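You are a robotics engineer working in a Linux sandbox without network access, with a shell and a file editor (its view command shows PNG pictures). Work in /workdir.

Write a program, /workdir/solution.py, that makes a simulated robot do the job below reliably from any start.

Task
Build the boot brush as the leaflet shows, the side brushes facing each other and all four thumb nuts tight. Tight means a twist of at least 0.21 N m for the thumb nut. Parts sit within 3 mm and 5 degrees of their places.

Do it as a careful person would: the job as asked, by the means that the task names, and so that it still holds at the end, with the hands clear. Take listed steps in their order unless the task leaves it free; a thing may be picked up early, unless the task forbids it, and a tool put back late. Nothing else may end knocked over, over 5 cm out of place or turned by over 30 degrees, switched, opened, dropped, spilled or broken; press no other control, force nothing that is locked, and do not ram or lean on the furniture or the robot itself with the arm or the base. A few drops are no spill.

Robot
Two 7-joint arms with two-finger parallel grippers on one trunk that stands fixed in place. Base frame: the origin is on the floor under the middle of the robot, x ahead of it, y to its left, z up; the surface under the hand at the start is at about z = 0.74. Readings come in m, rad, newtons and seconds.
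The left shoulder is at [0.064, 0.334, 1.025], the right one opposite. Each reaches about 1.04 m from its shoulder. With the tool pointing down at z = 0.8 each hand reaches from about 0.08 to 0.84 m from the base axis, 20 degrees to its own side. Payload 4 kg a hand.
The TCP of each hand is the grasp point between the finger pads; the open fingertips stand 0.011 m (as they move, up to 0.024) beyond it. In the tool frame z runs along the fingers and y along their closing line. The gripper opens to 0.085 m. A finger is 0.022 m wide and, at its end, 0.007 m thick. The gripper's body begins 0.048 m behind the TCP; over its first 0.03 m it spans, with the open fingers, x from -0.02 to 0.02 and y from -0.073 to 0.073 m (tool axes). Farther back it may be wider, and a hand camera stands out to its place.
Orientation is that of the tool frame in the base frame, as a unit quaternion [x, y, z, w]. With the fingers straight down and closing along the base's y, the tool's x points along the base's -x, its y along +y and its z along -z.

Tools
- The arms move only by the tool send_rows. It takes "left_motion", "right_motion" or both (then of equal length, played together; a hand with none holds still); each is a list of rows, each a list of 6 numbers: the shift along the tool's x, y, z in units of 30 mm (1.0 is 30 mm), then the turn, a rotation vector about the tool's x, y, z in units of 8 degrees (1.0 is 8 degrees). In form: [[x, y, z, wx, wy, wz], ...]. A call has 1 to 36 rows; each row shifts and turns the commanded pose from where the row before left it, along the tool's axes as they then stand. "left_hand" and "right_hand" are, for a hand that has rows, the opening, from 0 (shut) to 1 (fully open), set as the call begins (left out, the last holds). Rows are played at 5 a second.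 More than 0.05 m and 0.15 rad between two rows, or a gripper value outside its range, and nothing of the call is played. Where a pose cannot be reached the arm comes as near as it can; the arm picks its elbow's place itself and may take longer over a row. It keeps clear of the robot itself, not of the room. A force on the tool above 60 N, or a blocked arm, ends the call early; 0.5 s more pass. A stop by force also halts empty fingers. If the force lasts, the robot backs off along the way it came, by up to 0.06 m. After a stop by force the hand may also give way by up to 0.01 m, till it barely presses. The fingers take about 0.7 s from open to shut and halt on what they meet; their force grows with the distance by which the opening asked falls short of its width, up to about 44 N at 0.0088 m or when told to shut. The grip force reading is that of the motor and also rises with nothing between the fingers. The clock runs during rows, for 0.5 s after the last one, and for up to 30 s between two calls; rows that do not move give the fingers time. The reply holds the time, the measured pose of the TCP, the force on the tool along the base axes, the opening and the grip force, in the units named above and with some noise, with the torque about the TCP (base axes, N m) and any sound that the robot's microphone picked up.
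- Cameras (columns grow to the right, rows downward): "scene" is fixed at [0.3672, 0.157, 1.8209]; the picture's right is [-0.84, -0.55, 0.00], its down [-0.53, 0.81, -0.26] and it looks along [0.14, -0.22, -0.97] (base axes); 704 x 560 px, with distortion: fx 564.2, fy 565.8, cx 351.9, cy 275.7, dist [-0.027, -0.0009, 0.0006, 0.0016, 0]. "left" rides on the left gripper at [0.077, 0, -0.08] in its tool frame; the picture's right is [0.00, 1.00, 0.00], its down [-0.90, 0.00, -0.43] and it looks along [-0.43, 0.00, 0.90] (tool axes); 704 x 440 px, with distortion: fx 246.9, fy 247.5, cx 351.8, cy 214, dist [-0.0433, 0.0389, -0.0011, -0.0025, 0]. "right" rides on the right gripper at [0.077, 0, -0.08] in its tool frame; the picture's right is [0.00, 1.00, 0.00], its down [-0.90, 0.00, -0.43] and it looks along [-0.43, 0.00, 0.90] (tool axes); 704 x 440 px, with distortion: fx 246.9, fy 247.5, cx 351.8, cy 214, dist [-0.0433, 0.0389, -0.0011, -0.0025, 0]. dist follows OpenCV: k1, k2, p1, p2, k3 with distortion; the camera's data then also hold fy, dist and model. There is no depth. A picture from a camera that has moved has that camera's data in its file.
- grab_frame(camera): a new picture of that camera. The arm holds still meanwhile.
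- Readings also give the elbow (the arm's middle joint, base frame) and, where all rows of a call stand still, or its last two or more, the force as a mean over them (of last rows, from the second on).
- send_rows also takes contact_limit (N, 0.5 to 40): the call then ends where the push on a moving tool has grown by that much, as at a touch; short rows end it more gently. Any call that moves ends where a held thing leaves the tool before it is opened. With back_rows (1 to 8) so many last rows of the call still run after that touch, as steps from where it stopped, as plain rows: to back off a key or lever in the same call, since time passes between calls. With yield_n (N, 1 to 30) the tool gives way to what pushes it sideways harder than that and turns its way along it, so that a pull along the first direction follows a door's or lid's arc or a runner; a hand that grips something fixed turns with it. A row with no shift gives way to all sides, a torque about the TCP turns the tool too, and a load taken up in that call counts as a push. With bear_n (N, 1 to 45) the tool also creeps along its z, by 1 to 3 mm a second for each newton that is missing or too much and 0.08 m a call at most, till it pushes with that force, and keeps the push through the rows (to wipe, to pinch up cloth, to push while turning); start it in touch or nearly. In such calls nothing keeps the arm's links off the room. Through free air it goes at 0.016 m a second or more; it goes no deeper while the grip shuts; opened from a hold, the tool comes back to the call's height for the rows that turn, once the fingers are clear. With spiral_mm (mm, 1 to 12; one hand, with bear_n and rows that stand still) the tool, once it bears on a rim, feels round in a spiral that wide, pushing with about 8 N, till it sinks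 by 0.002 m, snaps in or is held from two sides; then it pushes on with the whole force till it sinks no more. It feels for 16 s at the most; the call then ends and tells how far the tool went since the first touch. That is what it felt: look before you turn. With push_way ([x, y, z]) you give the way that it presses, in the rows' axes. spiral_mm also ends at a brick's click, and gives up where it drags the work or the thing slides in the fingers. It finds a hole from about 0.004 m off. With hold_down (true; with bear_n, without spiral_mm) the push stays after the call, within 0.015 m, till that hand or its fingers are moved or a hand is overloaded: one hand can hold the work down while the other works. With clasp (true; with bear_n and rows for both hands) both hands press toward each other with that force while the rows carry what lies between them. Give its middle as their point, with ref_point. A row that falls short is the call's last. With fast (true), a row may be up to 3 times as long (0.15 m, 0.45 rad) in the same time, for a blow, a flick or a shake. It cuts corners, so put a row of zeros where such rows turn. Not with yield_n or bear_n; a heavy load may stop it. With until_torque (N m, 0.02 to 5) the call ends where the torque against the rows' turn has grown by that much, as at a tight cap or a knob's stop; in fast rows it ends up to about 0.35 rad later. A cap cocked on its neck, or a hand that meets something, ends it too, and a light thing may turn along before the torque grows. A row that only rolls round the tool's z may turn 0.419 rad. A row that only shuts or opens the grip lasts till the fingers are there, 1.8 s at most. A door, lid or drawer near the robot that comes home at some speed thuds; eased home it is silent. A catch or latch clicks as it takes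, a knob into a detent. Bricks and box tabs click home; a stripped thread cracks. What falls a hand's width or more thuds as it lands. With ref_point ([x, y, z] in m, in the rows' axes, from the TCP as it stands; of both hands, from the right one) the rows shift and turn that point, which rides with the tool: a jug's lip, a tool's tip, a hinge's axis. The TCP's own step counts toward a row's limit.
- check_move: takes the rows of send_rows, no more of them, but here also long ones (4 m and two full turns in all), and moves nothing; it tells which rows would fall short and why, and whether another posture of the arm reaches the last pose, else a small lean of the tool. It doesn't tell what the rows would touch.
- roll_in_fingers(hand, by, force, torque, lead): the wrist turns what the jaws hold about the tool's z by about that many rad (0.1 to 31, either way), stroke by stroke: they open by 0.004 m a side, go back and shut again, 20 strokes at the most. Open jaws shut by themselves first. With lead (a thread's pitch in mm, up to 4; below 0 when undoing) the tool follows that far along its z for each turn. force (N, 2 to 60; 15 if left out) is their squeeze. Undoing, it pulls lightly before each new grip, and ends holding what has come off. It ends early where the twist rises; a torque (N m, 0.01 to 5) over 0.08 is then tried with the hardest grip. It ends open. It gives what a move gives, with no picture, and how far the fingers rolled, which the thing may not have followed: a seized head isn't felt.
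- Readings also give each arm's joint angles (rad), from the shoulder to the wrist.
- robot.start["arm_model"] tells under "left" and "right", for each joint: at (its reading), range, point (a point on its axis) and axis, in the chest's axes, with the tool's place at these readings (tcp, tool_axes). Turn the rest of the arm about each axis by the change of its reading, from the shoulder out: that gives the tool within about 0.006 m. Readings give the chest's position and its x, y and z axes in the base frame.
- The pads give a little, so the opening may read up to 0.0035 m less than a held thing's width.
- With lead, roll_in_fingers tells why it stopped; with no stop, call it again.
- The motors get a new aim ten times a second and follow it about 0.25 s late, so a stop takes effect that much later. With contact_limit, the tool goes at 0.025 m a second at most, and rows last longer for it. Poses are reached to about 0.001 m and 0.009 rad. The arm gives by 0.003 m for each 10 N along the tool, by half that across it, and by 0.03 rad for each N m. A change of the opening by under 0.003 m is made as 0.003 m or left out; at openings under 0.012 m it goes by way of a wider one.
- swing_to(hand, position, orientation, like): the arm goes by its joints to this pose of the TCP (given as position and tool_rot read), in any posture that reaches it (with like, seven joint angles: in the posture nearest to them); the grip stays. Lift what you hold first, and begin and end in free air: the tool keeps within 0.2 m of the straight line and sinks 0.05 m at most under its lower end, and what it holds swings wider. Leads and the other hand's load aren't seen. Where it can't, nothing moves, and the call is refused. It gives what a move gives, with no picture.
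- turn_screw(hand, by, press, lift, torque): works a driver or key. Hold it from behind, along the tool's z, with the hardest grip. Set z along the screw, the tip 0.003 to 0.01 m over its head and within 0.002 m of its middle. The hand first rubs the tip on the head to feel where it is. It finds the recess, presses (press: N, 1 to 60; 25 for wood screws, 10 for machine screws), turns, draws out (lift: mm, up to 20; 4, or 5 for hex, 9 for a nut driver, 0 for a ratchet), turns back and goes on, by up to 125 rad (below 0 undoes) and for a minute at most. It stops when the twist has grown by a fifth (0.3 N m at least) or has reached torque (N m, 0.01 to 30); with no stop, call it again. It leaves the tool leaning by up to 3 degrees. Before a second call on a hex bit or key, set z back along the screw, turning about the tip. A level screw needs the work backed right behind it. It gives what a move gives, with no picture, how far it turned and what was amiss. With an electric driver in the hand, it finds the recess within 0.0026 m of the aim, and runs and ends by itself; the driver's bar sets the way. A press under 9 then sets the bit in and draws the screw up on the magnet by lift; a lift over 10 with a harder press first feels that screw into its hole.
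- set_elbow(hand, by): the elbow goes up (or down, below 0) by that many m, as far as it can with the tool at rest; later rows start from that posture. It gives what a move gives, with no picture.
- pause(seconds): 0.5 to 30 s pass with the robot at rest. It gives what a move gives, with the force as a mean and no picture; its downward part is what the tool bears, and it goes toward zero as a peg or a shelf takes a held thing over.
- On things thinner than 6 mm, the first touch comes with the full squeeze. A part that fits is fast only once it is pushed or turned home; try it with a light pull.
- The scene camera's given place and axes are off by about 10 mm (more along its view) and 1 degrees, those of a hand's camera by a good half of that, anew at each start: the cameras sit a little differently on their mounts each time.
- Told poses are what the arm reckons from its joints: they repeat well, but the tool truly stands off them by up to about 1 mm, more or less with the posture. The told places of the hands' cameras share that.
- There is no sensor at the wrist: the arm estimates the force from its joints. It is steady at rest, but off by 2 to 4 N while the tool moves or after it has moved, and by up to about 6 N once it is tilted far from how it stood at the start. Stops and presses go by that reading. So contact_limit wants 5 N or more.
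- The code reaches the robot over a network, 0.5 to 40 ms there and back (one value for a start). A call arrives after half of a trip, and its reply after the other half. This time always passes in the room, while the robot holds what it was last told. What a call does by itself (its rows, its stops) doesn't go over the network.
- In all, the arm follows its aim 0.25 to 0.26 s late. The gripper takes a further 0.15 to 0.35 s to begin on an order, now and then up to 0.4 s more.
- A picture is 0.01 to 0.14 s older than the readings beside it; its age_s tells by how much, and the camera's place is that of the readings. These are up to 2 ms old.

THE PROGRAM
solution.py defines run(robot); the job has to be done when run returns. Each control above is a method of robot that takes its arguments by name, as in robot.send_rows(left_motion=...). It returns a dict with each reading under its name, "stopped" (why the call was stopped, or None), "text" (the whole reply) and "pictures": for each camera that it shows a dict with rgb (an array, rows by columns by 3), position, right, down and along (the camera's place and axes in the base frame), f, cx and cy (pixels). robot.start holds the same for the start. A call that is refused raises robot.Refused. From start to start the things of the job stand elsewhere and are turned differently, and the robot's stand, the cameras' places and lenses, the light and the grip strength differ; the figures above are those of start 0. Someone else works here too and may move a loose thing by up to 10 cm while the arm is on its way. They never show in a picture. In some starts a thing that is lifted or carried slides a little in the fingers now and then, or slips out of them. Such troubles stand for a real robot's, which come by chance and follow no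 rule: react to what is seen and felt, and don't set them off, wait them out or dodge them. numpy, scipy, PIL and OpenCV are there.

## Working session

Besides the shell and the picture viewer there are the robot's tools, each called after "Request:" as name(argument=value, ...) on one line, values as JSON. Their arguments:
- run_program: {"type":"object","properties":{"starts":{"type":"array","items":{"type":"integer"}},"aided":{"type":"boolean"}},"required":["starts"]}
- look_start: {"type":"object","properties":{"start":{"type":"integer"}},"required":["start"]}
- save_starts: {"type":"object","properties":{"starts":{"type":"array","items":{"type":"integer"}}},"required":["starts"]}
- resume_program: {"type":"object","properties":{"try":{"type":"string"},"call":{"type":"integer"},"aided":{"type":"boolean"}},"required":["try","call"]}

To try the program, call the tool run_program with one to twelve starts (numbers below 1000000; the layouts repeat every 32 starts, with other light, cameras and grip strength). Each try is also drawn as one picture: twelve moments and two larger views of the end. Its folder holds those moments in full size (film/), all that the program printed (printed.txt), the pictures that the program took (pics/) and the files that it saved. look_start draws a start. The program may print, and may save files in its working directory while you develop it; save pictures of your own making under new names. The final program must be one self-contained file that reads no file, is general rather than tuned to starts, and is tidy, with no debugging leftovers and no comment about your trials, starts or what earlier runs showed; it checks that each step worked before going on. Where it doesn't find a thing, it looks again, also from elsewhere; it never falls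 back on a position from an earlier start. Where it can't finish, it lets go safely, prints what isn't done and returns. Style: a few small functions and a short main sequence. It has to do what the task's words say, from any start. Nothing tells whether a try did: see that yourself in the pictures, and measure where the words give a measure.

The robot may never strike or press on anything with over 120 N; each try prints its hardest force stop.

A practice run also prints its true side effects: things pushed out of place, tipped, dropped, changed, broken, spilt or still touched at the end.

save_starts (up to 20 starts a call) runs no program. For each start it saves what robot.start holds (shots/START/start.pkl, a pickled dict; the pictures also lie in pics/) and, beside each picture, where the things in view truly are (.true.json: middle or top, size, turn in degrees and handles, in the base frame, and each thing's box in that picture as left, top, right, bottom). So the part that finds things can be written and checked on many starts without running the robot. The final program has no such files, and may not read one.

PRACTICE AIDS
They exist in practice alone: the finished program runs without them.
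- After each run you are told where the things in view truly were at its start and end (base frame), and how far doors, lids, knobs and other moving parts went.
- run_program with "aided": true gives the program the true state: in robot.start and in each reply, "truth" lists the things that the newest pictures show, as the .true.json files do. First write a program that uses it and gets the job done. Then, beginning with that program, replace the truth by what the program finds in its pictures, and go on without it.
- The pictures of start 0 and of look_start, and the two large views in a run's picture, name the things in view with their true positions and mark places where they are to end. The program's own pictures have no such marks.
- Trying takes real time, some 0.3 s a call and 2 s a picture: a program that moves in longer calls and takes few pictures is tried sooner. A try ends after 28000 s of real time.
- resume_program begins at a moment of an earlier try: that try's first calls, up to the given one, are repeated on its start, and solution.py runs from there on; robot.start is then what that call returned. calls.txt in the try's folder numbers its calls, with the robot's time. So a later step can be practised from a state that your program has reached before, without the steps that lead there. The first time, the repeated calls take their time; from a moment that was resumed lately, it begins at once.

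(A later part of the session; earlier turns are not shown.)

```bash
cd /workdir; wc -l dev/src/*.py; cat dev/src/10_geometry.py dev/src/20_shapes.py dev/src/25_maps.py
```

```text
   90 dev/src/10_geometry.py
  226 dev/src/20_shapes.py
   32 dev/src/25_maps.py
  371 dev/src/30_vision.py
  145 dev/src/35_strays.py
  195 dev/src/40_arm.py
  181 dev/src/50_plan.py
  192 dev/src/60_bench.py
  416 dev/src/70_job.py
 1848 total
"""Builds the boot brush as its leaflet shows: sole brushes, mud bar, spacers, side brushes, thumb nuts.

Things are found by fitting their shapes to the hand cameras' pictures, after each camera has been
calibrated on the base plate. Poses are 4 x 4 matrices in metres; shapes are written in millimetres.
"""
from copy import copy
from dataclasses import dataclass, replace
from functools import lru_cache
from itertools import chain, islice, product

import cv2
import numpy as np
from scipy.ndimage import gaussian_filter
from scipy.spatial.transform import Rotation

MM = 0.001
DEG = np.pi / 180
TABLE = 0.74
inv = np.linalg.inv
norm = np.linalg.norm


class Setback(Exception):
    """A step did not work; it may be tried again after a new look."""


# ---------------------------------------------------------------- geometry

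def pose(position=(0, 0, 0), turn=(0, 0, 0)):
    """The pose with this position and this rotation vector."""
    matrix = np.eye(4)
    matrix[:3, :3] = cv2.Rodrigues(np.array(turn, float))[0]
    matrix[:3, 3] = position
    return matrix


def spin(angle):
    return pose(turn=(0, 0, angle))


def raised(frame, height):
    return pose((0, 0, height)) @ frame


def turn_of(frame):
    return Rotation.from_matrix(frame[:3, :3]).as_rotvec()


def heading(frame):
    return np.arctan2(frame[1, 0], frame[0, 0])


def slant(frame):
    """How far the frame's z axis stands off the upward direction."""
    return np.arccos(np.clip(frame[2, 2], -1, 1))


def levelled(frame, z):
    return pose((*frame[:2, 3], z)) @ spin(heading(frame))


def is_near(frame, other, distance, angle):
    return norm(frame[:3, 3] - other[:3, 3]) < distance and norm(turn_of(inv(frame) @ other)) < angle


def wrap(angle):
    return (angle + np.pi) % (2 * np.pi) - np.pi


def apply(frame, points):
    return np.asarray(points) @ frame[:3, :3].T + frame[:3, 3]


def unit(vectors):
    return vectors / np.maximum(norm(vectors, axis=-1, keepdims=True), 1e-12)


def lattice(low, high, pitch):
    """Points all through a box."""
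    return np.array(list(product(*(np.linspace(a, b, int((b - a) / pitch) + 2) for a, b in zip(low, high)))))


def nudged(frame, step, pivot):
    """The frame after a shift and a turn (six numbers) along the axes of the pivot."""
    return pivot @ pose(step[:3], step[3:]) @ inv(pivot) @ frame


DOWN = pose(turn=(0, np.pi, 0))


# ---------------------------------------------------------------- shapes

UNSEEN, BLUE, GREEN, WOOD, RUST, BLACK, WHITE, BRASS, STEEL, HOLE = range(10)


class Solid:
    """A convex upright prism of one colour. A HOLE is only the mouth of a bore, an UNSEEN one a line on an underside."""

    def __init__(self, outline, low, high, colour, sharp=True, creased=True):
        outline = np.asarray(outline, float)
        self.colour = colour
        bottom, top = (np.c_[outline, np.full(len(outline), z)] * MM for z in (low, high))
        self.corners = np.r_[bottom, top]
        up = np.array([0, 0, 1.0])
        sides = unit(np.cross(np.roll(top, -1, 0) - top, up))
        self.normals = np.r_[sides, [up, -up]]
        self.offsets = np.r_[(sides * top).sum(1), high * MM, -low * MM]
        self.edges = []
        for k in range(len(outline) if sharp else 0):
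            following = (k + 1) % len(outline)
            self.add_edge(top[k], top[following], sides[k], -up if colour == UNSEEN else up, creased)
            if high > low:
                self.add_edge(bottom[k], bottom[following], sides[k], -up, creased)
                self.add_edge(bottom[k], top[k], sides[k], sides[k - 1], crease=False)

    def add_edge(self, start, end, face, other_face, crease):
        """Samples an edge: point, direction, both faces' normals, colour, whether it shows as a crease."""
        length = norm(end - start)
        count = int(np.clip(length / (2.5 * MM), 1, 4 + length / (5 * MM)))
        for share in (np.arange(count) + 0.5) / count:
            self.edges.append(np.r_[start + share * (end - start), (end - start) / length,
                                    face, other_face, self.colour, crease])

    def moved(self, frame):
        other, turn = copy(self), frame[:3, :3].T
        other.corners, other.normals = apply(frame, self.corners), self.normals @ turn
        other.offsets = self.offsets + other.normals @ frame[:3, 3]
        other.edges = [np.r_[apply(frame, edge[:3]), (edge[3:12].reshape(3, 3) @ turn).ravel(), edge[12:]] for edge in self.edges]
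        return other

    def gaps(self, points):
        """How far each point lies outside this solid, at least."""
        return (points @ self.normals.T - self.offsets).max(1)

    def hides(self, points, eye):
        """Which of the points this solid hides from the eye."""
        depth = self.offsets - 0.2 * MM - points @ self.normals.T
        rate = (eye - points) @ self.normals.T
        crossing = depth / np.where(abs(rate) < 1e-12, 1e-12, rate)
        enter = np.where(rate < 0, crossing, 0).max(1)
        leave = np.where(rate >= 0, crossing, 1).min(1)
        return np.maximum(enter, 0) < np.minimum(leave, 1)


def box(xs, ys, zs, colour=BLACK, sharp=True, creased=True):
    (x0, x1), (y0, y1) = sorted(xs), sorted(ys)
    return Solid([(x0, y0), (x1, y0), (x1, y1), (x0, y1)], *zs, colour, sharp, creased)


def rod(x, y, diameter, zs, colour, sharp=True):
    angles = np.linspace(0, 2 * np.pi, 12 if diameter < 12 else 32, endpoint=False)
    radius = diameter / 2 / np.cos(angles[1] / 2)
    return Solid(np.c_[x + radius * np.cos(angles), y + radius * np.sin(angles)], *zs, colour, sharp)


def bore(x, y, diameter, z):
    return rod(x, y, diameter, (z, z), HOLE)


def ring_below(diameter):
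    return rod(0, 0, diameter, (0, 0), UNSEEN)


@dataclass(eq=False)
class Kind:
    """A kind of thing. Its frame lies under its middle, x along its length; the fingers close along y."""
    name: str
    solids: list
    colour: int                 # the colour that gives it away
    period: float               # it looks the same after this turn about z; 0 if it is round
    count: int = 1
    sides: tuple = (0, 0)       # y of the faces that the fingers take
    tip_height: float = 0       # of the fingertips over its underside
    grip_offsets: tuple = (0,)  # where along x it may be taken
    entry: float = 0            # how far it slides down its pins, posts or slots
    bites: tuple = ()           # pieces (axis, xs, ys, zs) that may be squeezed along that axis to pick it up anyhow
    reversible: bool = False    # whether it is the same upside down
    slack: float = 10           # how far above its seat it may seem to stop and yet be home
    most_lean: float = 56       # of the tool, in degrees, as it fits the part
    rolls: tuple = (0,)         # the turns about x, in degrees, at which it stands on the table

    def __post_init__(self):
        self.edges = np.array([edge for solid in self.solids for edge in solid.edges])
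        self.corners = np.concatenate([solid.corners for solid in self.solids])
        self.skin = np.r_[self.corners, self.edges[:, :3]]
        self.middle = (self.corners.min(0) + self.corners.max(0)) / 2
        self.size = np.ptp(self.corners, axis=0)
        self.width = (self.sides[1] - self.sides[0]) * MM

    def resting(self, middle, angle, roll=0):
        """The pose in which it stands on the table, with its middle at this place and with this heading."""
        frame = spin(angle) @ pose(turn=(roll * DEG, 0, 0))
        frame[:3, 3] = *(middle[:2] - apply(frame, self.middle)[:2]), TABLE - apply(frame, self.corners)[:, 2].min()
        return frame

    def alike(self, frame):
        """The poses that cannot be told from this one."""
        return np.array([frame @ spin(angle) for angle in np.arange(0, 2 * np.pi - 0.01, self.period or 15 * DEG)])

    def turned_over(self, frame):
        """The pose with the other side up, and the first solid in the same place."""
        middle = self.solids[0].corners.mean(0)
        return frame @ pose(middle) @ DOWN @ pose(-middle)

    def coincides(self, frame, other, distance, angle):
        """Whether it lies much the same in both poses."""
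        offset = inv(frame) @ other
        twist = abs((heading(offset) + self.period / 2) % self.period - self.period / 2) if self.period else 0
        return norm(apply(offset, self.middle) - self.middle) < distance and max(slant(offset), twist) < angle


PLATE = 13.7
PINS = list(product((-62, 0, 62), (-36, 36)))
POSTS = list(product((-66.9, 53.1), (-100, 100)))
SLOT = -114
THREAD = 7.5     # a nut that is set on its post has this far to go

BASE = Kind("base", [box((-129.4, 92.7), (-124.5, 124.5), (0, 12.5), GREEN)]
            + [rod(x, y, 6.4, (22.8, 23.8), WHITE) for x, y in PINS]
            + [rod(x, y, 7.5, (PLATE, 88.5), GREEN) for x, y in POSTS]
            + [rod(x, y, 7.5, (88.5, 96.7), WHITE) for x, y in POSTS]
            + [rod(x, y, 6, (96.7, 101), WHITE) for x, y in POSTS]
            + [box((SLOT - 8.3, SLOT + 8.3), (58.1 * s, 77.6 * s), (PLATE, 41.3), GREEN) for s in (-1, 1)],
            GREEN, 2 * np.pi)
SOLE = Kind("sole brush", [box((-55, 55), (-18, 18), (0, 15), WOOD, creased=False)]
            + [box((-51, 51), (y - 2.9, y + 2.9), (15, 39), BLACK, sharp=False) for y in (-13.2, -4.4, 4.4, 13.2)],
            BLACK, np.pi, 3, (-18, 18), 3, (0, -15, 15), 10,
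            ((1, (-53, 53), (-18, 18), (0, 15)), (1, (-50, 50), (-16, 16), (19, 39)), (2, (-50, 50), (-16, 16), (0, 39))), slack=5.5)
BAR = Kind("mud bar", [box((-70, 70), (-2, 2), (10, 52), STEEL, creased=False),
                       box((-69.1, 69.1), (-1.1, 1.1), (8, 8), UNSEEN, sharp=False), box((-69.1, 69.1), (-1.1, 1.1), (54, 54), STEEL)],
           STEEL, np.pi, 1, (-2, 2), 34, (0, -20, 20, -40, 40), 28,
           ((1, (-70, 70), (-2, 2), (8, 54)), (2, (-70, 70), (-2, 2), (8, 54))), reversible=True)
BLOCK = Kind("bar block", [box((-40, 40), (-28, 28), (0, 8), WOOD), box((-40, 40), (-12, 12), (8, 26), WOOD)], WOOD, np.pi)
# The mud bar as it stands in its block.
RACK = replace(BAR, solids=BLOCK.solids + BAR.solids, colour=WOOD, reversible=False, bites=((1, (-70, 70), (-2, 2), (33, 54)),))
SPACER = Kind("spacer", [rod(0, 0, 22, (0.6, 34.4), WHITE), rod(0, 0, 20, (0, 0.6), WHITE, sharp=False), bore(0, 0, 8.7, 34.4)],
              WHITE, 0, 4, (-11, 11), 22, (0,), 87.3,
              ((1, (-4, 4), (-11, 11), (0, 35)), (2, (-7, 7), (-7, 7), (0, 35))), reversible=True)
SIDE = Kind("side brush", [box((-85, 85), (-13, 13), (0, 40), WOOD),
                           box((-78, 78), (13, 42), (3, 37), RUST, sharp=False),
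                           bore(-60, 0, 9.2, 40), bore(60, 0, 9.2, 40)],
            RUST, 2 * np.pi, 2, (-13, 42), 18, (0, -20, 20), 52.3,
            ((1, (-78, 78), (-13, 42), (3, 37)), (2, (-85, 85), (-13, 13), (0, 40))), reversible=True, rolls=(0, -6))
NUT = Kind("thumb nut", [rod(0, 0, 29, (5.4, 16.5), BRASS), rod(0, 0, 16, (0, 5.4), BRASS, sharp=False), bore(0, 0, 8.6, 16.5),
                        ring_below(8.6), ring_below(16)],
           BRASS, 0, 4, (-15, 15), 4, (0,), 4.8,
           ((1, (-4, 4), (-15, 15), (5.4, 16.5)), (2, (-5.5, 5.5), (-5.5, 5.5), (0, 16.5))), slack=1.3, most_lean=1)


SEATS = ([(SOLE, pose((x * MM, 0, PLATE * MM)) @ spin(np.pi / 2)) for x in (0, -62, 62)]
         + [(BAR, pose((SLOT * MM, 0, (PLATE - 8) * MM)) @ spin(np.pi / 2))]
         + [(SPACER, pose(np.multiply((x, y, PLATE), MM))) for x, y in POSTS]
         + [(SIDE, pose(np.multiply((-6.9, y, PLATE + 35), MM)) @ spin(turn)) for y, turn in ((-100, 0), (100, np.pi))]
         + [(NUT, pose(np.multiply((x, y, PLATE + 75 + THREAD), MM))) for x, y in POSTS])


def fingertip(width):
    """How far the fingertips stand beyond the TCP at this opening."""
    return np.sqrt((57.1 * MM) ** 2 - (width / 2 - 4.9 * MM) ** 2) - 31.8 * MM


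def fingers(width):
    """The fingers and their links at this opening, as boxes in the tool frame."""
    half, tip = width / 2 / MM, fingertip(width) / MM
    solids = [box((-20, 20), (-half - 33, half + 33), (-78, -48), sharp=False)]
    for s in (-1, 1):
        solids += [box((-11, 11), (s * half, s * (half + 7.5)), (tip - 7, tip), sharp=False),
                   box((-11, 11), (s * half, s * (half + 13.5)), (tip - 38, tip - 7), sharp=False),
                   box((-18, 18), (s * half * 0.7, s * (half + 31)), (-48, tip - 39), sharp=False)]
    return solids


HAND_BODY = [box((-20, 20), (-72, 72), (-95, -62), sharp=False), rod(0, 0, 84, (-310, -98), BLACK, sharp=False),
             box((40, 100), (-18, 18), (-120, -80), sharp=False), box((-58, -30), (-18, 18), (-120, -82), sharp=False),
             box((35, 86), (-47, 47), (-172, -134), sharp=False)]


@lru_cache
def hand_points(width):
    """Points all over the hand at this opening, in the tool frame."""
    points = []
    for solid in fingers(width) + HAND_BODY:
        inner = lattice(solid.corners.min(0), solid.corners.max(0), 9 * MM)
        points.append(inner[abs(solid.gaps(inner)) < 3 * MM])
    return np.concatenate(points)


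@dataclass(eq=False)
class Thing:
    kind: Kind
    pose: np.ndarray

    @property
    def middle(self):
        return apply(self.pose, self.kind.middle)

    @property
    def foot(self):
        """How far its lowest point is over the table."""
        return apply(self.pose, self.kind.corners)[:, 2].min() - TABLE

    @property
    def upright(self):
        return slant(self.pose) < 7 * DEG and abs(self.foot) < MM


def assembly(parts):
    """The base with these parts on it, as one shape."""
    return replace(BASE, solids=BASE.solids + [solid.moved(part.pose) for part in parts for solid in part.kind.solids])


def carried(frame, things):
    """The things, whose poses are given in this frame, in the robot's frame."""
    return [Thing(thing.kind, frame @ thing.pose) for thing in things]



# ---------------------------------------------------------------- maps of the table

CELL = 2 * MM
GRID = (700, 900)
GRID_CORNER = np.array([0, -0.9])


def cells(points):
    index = np.clip(((points[..., :2] - GRID_CORNER) / CELL).astype(np.int32), 0, np.subtract(GRID, 1))
    return index[..., 0], index[..., 1]


def heights_of(things):
    """A map of how high these things stand."""
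    heights = np.full(GRID, TABLE, np.float32)
    shapes = [apply(thing.pose, solid.corners) for thing in things for solid in thing.kind.solids]
    for corners in sorted(shapes, key=lambda corners: corners[:, 2].max()):
        cv2.fillConvexPoly(heights, cv2.convexHull(np.stack(cells(corners)[::-1], 1).astype(np.int32)), corners[:, 2].max())
    return heights


def widened(heights, margin):
    size = 1 + 2 * round(margin / CELL)
    return cv2.dilate(heights, cv2.getStructuringElement(cv2.MORPH_ELLIPSE, (size, size)))


def opened(mask, margin):
    """The mask without what is narrower than twice the margin."""
    return widened(1 - widened((~mask).astype(np.uint8), margin), margin) > 0
```

```bash
cd /workdir; cat dev/src/30_vision.py
```

```text
# ---------------------------------------------------------------- vision

CAMERA = pose((0.077, 0, -0.08), (0, -25.5 * DEG, 0)) @ spin(np.pi / 2)
ON_TABLE = np.array([10 * MM, 10 * MM, 0, 0, 0, 10 * DEG])
BASE_ROUGH = np.array([2.5 * MM, 2.5 * MM, 1 * MM, 0.1 * DEG, 0.1 * DEG, 1 * DEG])
BASE_FINE = np.array([1 * MM, 1 * MM, 0.7 * MM, 0.1 * DEG, 0.1 * DEG, 0.3 * DEG])
STEPS = np.diag([6 * MM] * 3 + [8 * DEG] * 3)


def agreement_table():
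    """How well each seen colour (column) speaks for a shape's colour (row)."""
    table = np.full((HOLE + 1, HOLE + 1), -1.0)
    np.fill_diagonal(table, 1)
    for drawn, seen, value in [(BLACK, WOOD, 0.5), (BLACK, WHITE, 0), (BLACK, BLUE, -0.4), (BLACK, RUST, 0),
                               (RUST, WOOD, 0.2), (RUST, BLACK, 0.5), (RUST, BLUE, -0.4), (RUST, WHITE, 0),
                               (WOOD, WHITE, 0.2), (WOOD, RUST, 0), (WOOD, BLACK, -0.3), (WOOD, BRASS, -0.3),
                               (GREEN, BLACK, 0.3), (GREEN, WHITE, 0), (BRASS, BLACK, 0), (BRASS, WOOD, 0.6), (BRASS, WHITE, 0.4), (BRASS, GREEN, 0),
                               (BRASS, RUST, 0), (WHITE, WOOD, -0.3), (STEEL, WHITE, 1), (STEEL, BLUE, -0.2)]:
        table[drawn, seen] = value
    table[HOLE] = 0.5
    table[HOLE, [BLUE, GREEN]] = 0
    table[:, UNSEEN] = table[UNSEEN] = 0
    return table


AGREEMENT = agreement_table()


def colours_of(rgb):
    """Names each pixel's colour. The blue table is the reference for light and colour cast; beyond it, all is UNSEEN."""
    logs = np.log(cv2.GaussianBlur(rgb.astype(np.float32), (0, 0), 0.7) + 8)
    red, green, blue = logs.transpose(2, 0, 1)
    tones = np.dstack([red - blue, green - (red + blue) / 2, logs.mean(2)])
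    lit = tones[tones[..., 2] > np.percentile(tones[..., 2], 45)]
    table = np.median(lit[lit[:, 0] < np.percentile(lit[:, 0], 4) + 0.1], axis=0)
    warm, greenish, light = (tones - table).transpose(2, 0, 1)
    rules = [((light < -1.35) & (warm < 1), BLACK),
             ((warm > 0.4) & (greenish > 0.06 + 0.08 * warm) & (warm + light / 4 > 0.4), BRASS),
             ((warm < 0.5) & (greenish > 0.05) & (light < 0), GREEN),
             (warm < 0.15, BLUE), ((light < -0.95) & (warm < 0.9), BLACK),
             (warm + 2 * np.maximum(greenish, 0) < 0.48, WHITE), (warm < 1, WOOD)]
    colours = np.select(*zip(*rules), RUST).astype(np.uint8)
    return colours * outline_of(cv2.erode(np.isin(colours, (BLUE, GREEN)).astype(np.uint8), np.ones((9, 9))), 9)


def outline_of(mask, pen=1):
    """The mask's convex hull, filled."""
    hull = np.zeros(mask.shape, np.uint8)
    if mask.any():
        cv2.fillConvexPoly(hull, cv2.convexHull(cv2.findNonZero(mask.astype(np.uint8))), 1)
    return cv2.dilate(hull, np.ones((pen, pen)))


class View:
    """A hand camera's picture, with the tool's pose as it was taken."""

    def __init__(self, hand, picture):
        self.hand, self.rgb = hand, picture["rgb"].astype(np.float32)
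        self.focal = np.array([picture["f"], picture["fy"]])
        self.centre = np.array([picture["cx"], picture["cy"]])
        self.lens = np.array(picture["dist"], float)
        axes = Rotation.from_matrix(np.c_[picture["right"], picture["down"], picture["along"]])
        self.tool = pose(hand.pose[:3, 3], axes.as_rotvec()) @ pose(turn=-turn_of(CAMERA))
        self.colours = colours_of(picture["rgb"])
        self.fingers = fingers(hand.width)

    @property
    def camera(self):
        return self.tool @ self.hand.mount

    @property
    def load(self):
        return carried(self.tool, [self.hand.load] if self.hand.load else [])

    def distort(self, flat):
        k1, k2, p1, p2, k3 = self.lens
        x, y = flat.T
        r = np.minimum(x * x + y * y, 2.5)
        gain = 1 + r * (k1 + r * (k2 + r * k3))
        return np.c_[x * gain + 2 * p1 * x * y + p2 * (r + 2 * x * x), y * gain + 2 * p2 * x * y + p1 * (r + 2 * y * y)]

    def pixels(self, local):
        """The pixels of points that are given in the camera's frame."""
        flat = np.clip(local[:, :2] / np.maximum(local[:, 2:], 5 * MM), -8, 8)
        return self.distort(flat) * self.focal + self.centre

    def project(self, points):
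        return self.pixels(apply(inv(self.camera), points))

    def on_level(self, pixels, z):
        """Where the rays of these pixels meet the height z."""
        seen = (np.asarray(pixels, float) - self.centre) / self.focal
        flat = seen.copy()
        for _ in range(15):
            flat += 0.7 * (seen - self.distort(flat))
        rays = np.c_[flat, np.ones(len(flat))] @ self.camera[:3, :3].T
        eye = self.camera[:3, 3]
        return eye + rays * ((z - eye[2]) / np.minimum(rays[:, 2:], -0.05))

    def draw(self, solids, frame):
        """The solids' colours as the camera would see them, and the window of the picture that they lie in."""
        local = apply(inv(self.camera) @ frame, np.concatenate([solid.corners for solid in solids]))
        pixels, ranges = self.pixels(local), norm(local, axis=1)
        limits = self.colours.shape[::-1]
        low = np.clip(pixels.min(0) - 6, 0, np.subtract(limits, 1)).astype(int)
        high = np.clip(pixels.max(0) + 7, low + 1, limits).astype(int)
        drawing = np.zeros((high - low)[::-1], np.uint8)
        ends = np.cumsum([len(solid.corners) for solid in solids])
        spans = [(slice(end - len(solid.corners), end), solid.colour) for end, solid in zip(ends, solids) if solid.colour]
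        for span, colour in sorted(spans, key=lambda item: -ranges[item[0]].max()):
            cv2.fillConvexPoly(drawing, cv2.convexHull(((pixels[span] - low) * 16).astype(np.int32)), colour, shift=4)
        return drawing, (slice(low[1], high[1]), slice(low[0], high[0]))

    def without(self, things=(), margin=2):
        """The picture's colours, with the fingers and these things made UNSEEN."""
        cover = np.zeros_like(self.colours)
        for solids, frame in [(self.fingers, self.tool)] + [(thing.kind.solids, thing.pose) for thing in things]:
            drawing, window = self.draw(solids, frame)
            cover[window] |= drawing
        return np.where(cv2.dilate(cover, np.ones((2 * margin + 1,) * 2, np.uint8)) > 0, UNSEEN, self.colours)


def climb(score, frame, steps, pivot, rounds):
    """Moves the frame, by ever smaller multiples of the steps, to where the score is highest. Gives both."""
    best, offset = score(frame), np.zeros(6)
    for scale in 0.5 ** np.arange(rounds):
        for _ in range(6):
            before = best
            for step, sign in product(steps, (scale, -scale)):
                value = score(nudged(frame, offset + sign * step, pivot))
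                if value > best:
                    best, offset = value, offset + sign * step
            if best == before:
                break
    return nudged(frame, offset, pivot), best


def match_colours(view, colours, kind, frame, steps, pivot, rounds=4):
    """Moves the shape to where its colours agree best with the picture."""
    def score(trial):
        drawing, window = view.draw(kind.solids, trial)
        return AGREEMENT[drawing, colours[window]].sum() * norm(apply(trial, kind.middle) - view.camera[:3, 3]) ** 1.5

    return climb(score, frame, steps, pivot, rounds)


def likeness(view, colours, kind, frame):
    """The shape's agreement with the picture (up to 1), the share of it that is seen, and the share of ground round it."""
    drawing, window = view.draw(kind.solids, frame)
    seen = colours[window]
    inside = (drawing > 0) & (seen != UNSEEN)
    near, far = (cv2.dilate(drawing, np.ones((size, size), np.uint8)) > 0 for size in (5, 11))
    ring = seen[far & ~near & (seen != UNSEEN)]
    whole = cv2.contourArea(cv2.convexHull(view.project(apply(frame, kind.corners)).astype(np.float32)))
    return (AGREEMENT[drawing, seen].sum() / max(inside.sum(), 1), inside.sum() / max(whole, 1),
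            np.isin(ring, (BLUE, GREEN)).sum() / max(len(ring), 1))


def edges_in_sight(view, kind, frame, others):
    """The samples of the shape's edges that show in the picture, their pixels and their outward directions there."""
    eye = apply(inv(frame), view.camera[:3, 3])
    edges = kind.edges
    facing = [((eye - edges[:, :3]) * edges[:, k:k + 3]).sum(1) > 0 for k in (6, 9)]
    shows = (facing[0] != facing[1]) | (facing[0] & (edges[:, 13] > 0))
    edges = edges[np.where(np.isin(edges[:, 12], (HOLE, UNSEEN)), facing[1], shows)]
    for solids, place in [(kind.solids, frame), (view.fingers, view.tool)] + [(o.kind.solids, o.pose) for o in others]:
        into = inv(place) @ frame
        for solid in solids:
            if solid.colour not in (HOLE, UNSEEN) and len(edges):
                edges = edges[~solid.hides(apply(into, edges[:, :3]), apply(into, eye))]
    pixels = view.project(apply(frame, edges[:, :3]))
    along = unit(view.project(apply(frame, edges[:, :3] + 0.2 * MM * edges[:, 3:6])) - pixels)
    inside = ((pixels > 8) & (pixels < np.subtract(view.colours.shape[::-1], 9))).all(1)
    return edges[inside], pixels[inside], (along[:, ::-1] * (1, -1))[inside]


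def seek_edges(view, pixels, normals, reach):
    """How far off, along its normal, the picture's edge lies from each pixel, and how clear that edge is."""
    offsets = np.arange(-reach - 2, reach + 2.01, 0.25)
    profile = 0
    for aside in (-0.8, 0, 0.8):
        spots = (pixels + aside * normals[:, ::-1] * (1, -1))[:, None] + offsets[:, None] * normals[:, None]
        profile = profile + cv2.remap(view.rgb, spots.astype(np.float32), None, cv2.INTER_CUBIC) / 3
    slope, offsets = norm(profile[:, 4:] - profile[:, :-4], axis=2), offsets[2:-2]
    peaks = (slope >= np.roll(slope, 1, 1)) & (slope >= np.roll(slope, -1, 1)) & (abs(offsets) <= reach)
    merit = np.where(peaks, np.sqrt(slope) * np.exp(-0.7 * (offsets / reach) ** 2), 0)
    best = merit.argmax(1)
    strength = np.where(merit.max(1) > 0, slope[np.arange(len(best)), best], 0)
    weights = np.maximum(slope - 0.7 * strength[:, None], 0) * (abs(offsets - offsets[best, None]) <= 1.25)
    return weights @ offsets / np.maximum(weights.sum(1), 1e-9), np.clip((strength - 3) / 12, 0, 1)


def edge_pairs(view, kind, frame, others, reach):
    """Points on the shape's edges, the pixels where they are found, the normals there, and weights."""
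    edges, pixels, normals = edges_in_sight(view, kind, frame, others)
    offsets, weights = seek_edges(view, pixels, normals, reach) if len(edges) else (np.zeros(0), np.zeros(0))
    return edges[:, :3], pixels + offsets[:, None] * normals, normals, weights


def solve(misses, weights, guess, spread, tolerance):
    """Robust least squares over the pixel misses; the spread says how far each unknown may be from zero."""
    free = np.flatnonzero(spread)
    for _ in range(4):
        miss = misses(guess)
        slopes = np.array([(misses(guess + 1e-5 * np.eye(len(guess))[k]) - miss) / 1e-5 for k in free])
        trust = weights / (1 + (miss / tolerance) ** 2) ** 2
        prior = 1 / spread[free] ** 2
        guess = guess.copy()
        guess[free] -= np.linalg.solve((slopes * trust) @ slopes.T + np.diag(prior),
                                       (slopes * trust) @ miss + prior * guess[free])
    return guess


def edge_misses(views, pairs, frame):
    """By how many pixels the shape's edges, in this pose, miss those that were found."""
    return np.concatenate([((view.project(apply(frame, points)) - found) * normals).sum(1)
                           for view, (points, found, normals, _) in zip(views, pairs)])


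def fit_edges(views, kind, frame, spread, pivot=None, others=(), reaches=(4, 2.5, 1.5)):
    """Fits the shape's edges to the pictures. Gives its pose and the share of its edges that are found in place."""
    pivot = pose(frame[:3, 3]) if pivot is None else pivot
    step = np.zeros(6)

    def misses(trial):
        return edge_misses(views, pairs, nudged(frame, trial, pivot))

    for reach in reaches:
        pairs = [edge_pairs(view, kind, nudged(frame, step, pivot), others, reach) for view in views]
        weights = np.concatenate([pair[3] for pair in pairs])
        if len(weights) < 8:
            return frame, 0.0
        step = solve(misses, weights, step, spread, 0.6 * reach)
    return nudged(frame, step, pivot), np.mean((abs(misses(step)) < 0.8) & (weights > 0.2))


def best_shift(view, kind, frame, shifts, others=()):
    """The shape's pose after that one of the shifts which lays most of its edges on the picture's, best on the ground's."""
    edges, _, normals = edges_in_sight(view, kind, frame, others)
    ground = np.isin(view.colours, (BLUE, GREEN)).astype(np.float32)

    def cover(shift):
        local = apply(inv(view.camera) @ pose(shift) @ frame, edges[:, :3])
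        pixels = view.pixels(local)
        offsets, clarity = seek_edges(view, pixels, normals, 1.5)
        sides = cv2.remap(ground, np.float32([pixels - 3 * normals, pixels + 3 * normals]), None, cv2.INTER_LINEAR)
        return ((clarity * np.exp(-offsets ** 2) + 0.5 * abs(sides[0] - sides[1]) - 0.5) / local[:, 2]).sum()

    return pose(max(shifts, key=cover)) @ frame if len(edges) else frame


def bar_slide(view, frame):
    """How far the mud bar, seen edge on, lies along itself from this pose: where the strip on its edge ends, and its chamfer."""
    way = np.sign(view.tool[:3, 0] @ frame[:3, 0])
    shifts = np.arange(-13, 12, 0.2)

    def steps(x, z):
        spots = [view.project(apply(frame, [np.multiply((way * (x + shift), y, z), MM) for shift in shifts]))
                 for y in (-0.6, -0.3, 0, 0.3, 0.6)]
        strip = np.median(cv2.remap(view.rgb, np.float32(spots), None, cv2.INTER_LINEAR), axis=0)
        return np.sqrt(norm(strip[4:] - strip[:-4], axis=1))

    end, chamfer = steps(68.3, 54), steps(70, 52)
    return way * shifts[10 + np.argmax((end + 0.7 * chamfer)[8:] - np.maximum.accumulate(end)[:-8])] * MM


def table_steps(kind):
    return STEPS[[0, 1, 5] if kind.period else [0, 1]]


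def blobs(view, colours, kind, z):
    """The middles, at height z, of the patches that may be of this kind: by its own colour first, then by like ones."""
    metres = (view.camera[2, 3] - z) / view.focal[0]
    gap = np.ones((1 + 2 * int(3 * MM / metres),) * 2, np.uint8)
    found = []
    for least in (1, 0.4):
        mask = cv2.morphologyEx((AGREEMENT[kind.colour, colours] >= least).astype(np.uint8), cv2.MORPH_CLOSE, gap)
        for outline in cv2.findContours(cv2.morphologyEx(mask, cv2.MORPH_OPEN, gap), cv2.RETR_EXTERNAL, cv2.CHAIN_APPROX_SIMPLE)[0]:
            moments = cv2.moments(view.on_level(outline[:, 0], z)[:, None, :2].astype(np.float32))
            if 0.2 < moments["m00"] / np.prod(kind.size[:2]) < 12:
                middle = np.array([moments["m10"], moments["m01"]]) / moments["m00"]
                if all(norm(middle - other) > 8 * MM for other in found):
                    found.append(middle)
    return found


def match_any(view, colours, kind, frames):
    """The best match of the shape's colours, starting from each of these poses on the table."""
    def matched(frame, rounds):
        return match_colours(view, colours, kind, frame, table_steps(kind), pose(apply(frame, kind.middle)), rounds)

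    best = sorted((matched(frame, 1) for frame in frames), key=lambda trial: -trial[1])[:2]
    return max((matched(frame, 4) for frame, _ in best), key=lambda trial: trial[1])[0]


def all_headings(kind):
    return np.arange(0, kind.period or 0.1, 20 * DEG)


@dataclass
class Sighting:
    pose: np.ndarray
    edges: float    # the share of its edges that are found in place
    colour: float
    seen: float
    ground: float

    @property
    def sure(self):
        return min(self.edges, self.seen) > 0.5 and self.colour > 0.3 and self.edges + self.colour + self.ground > 2.05


def sight(view, kind, middle, headings, others, known=()):
    """The best fit of a thing that rests on the table near this place, or near a pose in which it is known."""
    colours, sightings = view.without(others), []
    matches = [match_any(view, colours, kind, [kind.resting(middle, angle, roll) for angle in headings]) for roll in kind.rolls]
    for frame in [*known, *matches]:
        frame, edges = fit_edges([view], kind, frame, ON_TABLE * (1, 1, 1, 1, 1, kind.period > 0), others=others)
        sightings.append(Sighting(frame, edges, *likeness(view, colours, kind, frame)))
    return max(sightings, key=lambda sighting: sighting.edges + sighting.colour)


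def fit_nearby(view, shape, frame, shifts, pivot, others):
    """The best of the edge fits that start from the base's pose, shifted these ways."""
    return max((fit_edges([view], shape, pose((x, y, 0)) @ frame, BASE_ROUGH, pivot, others, (5, 3, 1.5)) for x, y in shifts),
               key=lambda fit: fit[1])


def fit_base(view, colours, shape, middle, lift):
    """The best fit of the base near this place and this far over the table. Its pins and posts tell which way it lies."""
    rough = match_any(view, colours, shape, [raised(shape.resting(middle, angle), lift) for angle in all_headings(shape)])
    pivot = pose(apply(rough, shape.middle))
    loose = np.array([10 * MM, 10 * MM, 6 * MM, 0.7 * DEG, 0.7 * DEG, 5 * DEG])
    fits = []
    for angle, steps in product(np.arange(4) * np.pi / 2, (STEPS[[0, 1, 5]], STEPS[[0, 1, 2, 5]])):
        frame = match_colours(view, colours, shape, pivot @ spin(angle) @ inv(pivot) @ rough, steps, pivot)[0]
        fits.append(fit_edges([view], shape, frame, loose, reaches=(6, 4, 2.5, 1.5)))
    return max(fits, key=lambda fit: fit[1])


def find_base(view, shape=BASE, hints=()):
    """The base's pose in one picture, or None. To a camera that is not calibrated it may seem too high or too low."""
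    colours = view.without(margin=12)
    best, most = None, 0.65
    for lift in np.array([0, 12, -12, 24, -24]) * MM:
        for middle in [*hints, *blobs(view, colours, shape, TABLE + PLATE * MM + lift)]:
            frame, edges = fit_base(view, colours, shape, middle, lift)
            if edges > most:
                best, most = frame, edges
        if most > 0.75:
            break
    return best


def fit_mount(views, bases):
    """The camera's true place on the hand, the base's pose and the miss in pixels, from a first fit in each view."""
    base = levelled(bases[0], TABLE)
    spread = np.r_[[8 * MM] * 3, [0.7 * DEG] * 3, 30 * MM, 30 * MM, 0, 0, 0, 5 * DEG]
    step, told = np.zeros(12), views[0].hand.mount

    def misses(trial):
        mount, frame = told @ pose(trial[:3], trial[3:6]), base @ pose(trial[6:9], trial[9:])
        return np.concatenate([((view.pixels(apply(inv(view.tool @ mount) @ frame, points)) - found) * normals).sum(1)
                               for view, (points, found, normals, _) in zip(views, pairs)])

    pairs = [edge_pairs(view, BASE, frame, (), 1.5) for view, frame in zip(views, bases)]
    for tolerance in (30, 5, 1.5, 1):
        step = solve(misses, np.concatenate([pair[3] for pair in pairs]), step, spread, tolerance)
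    return told @ pose(step[:3], step[3:6]), base @ pose(step[6:9], step[9:]), np.median(abs(misses(step)))
```

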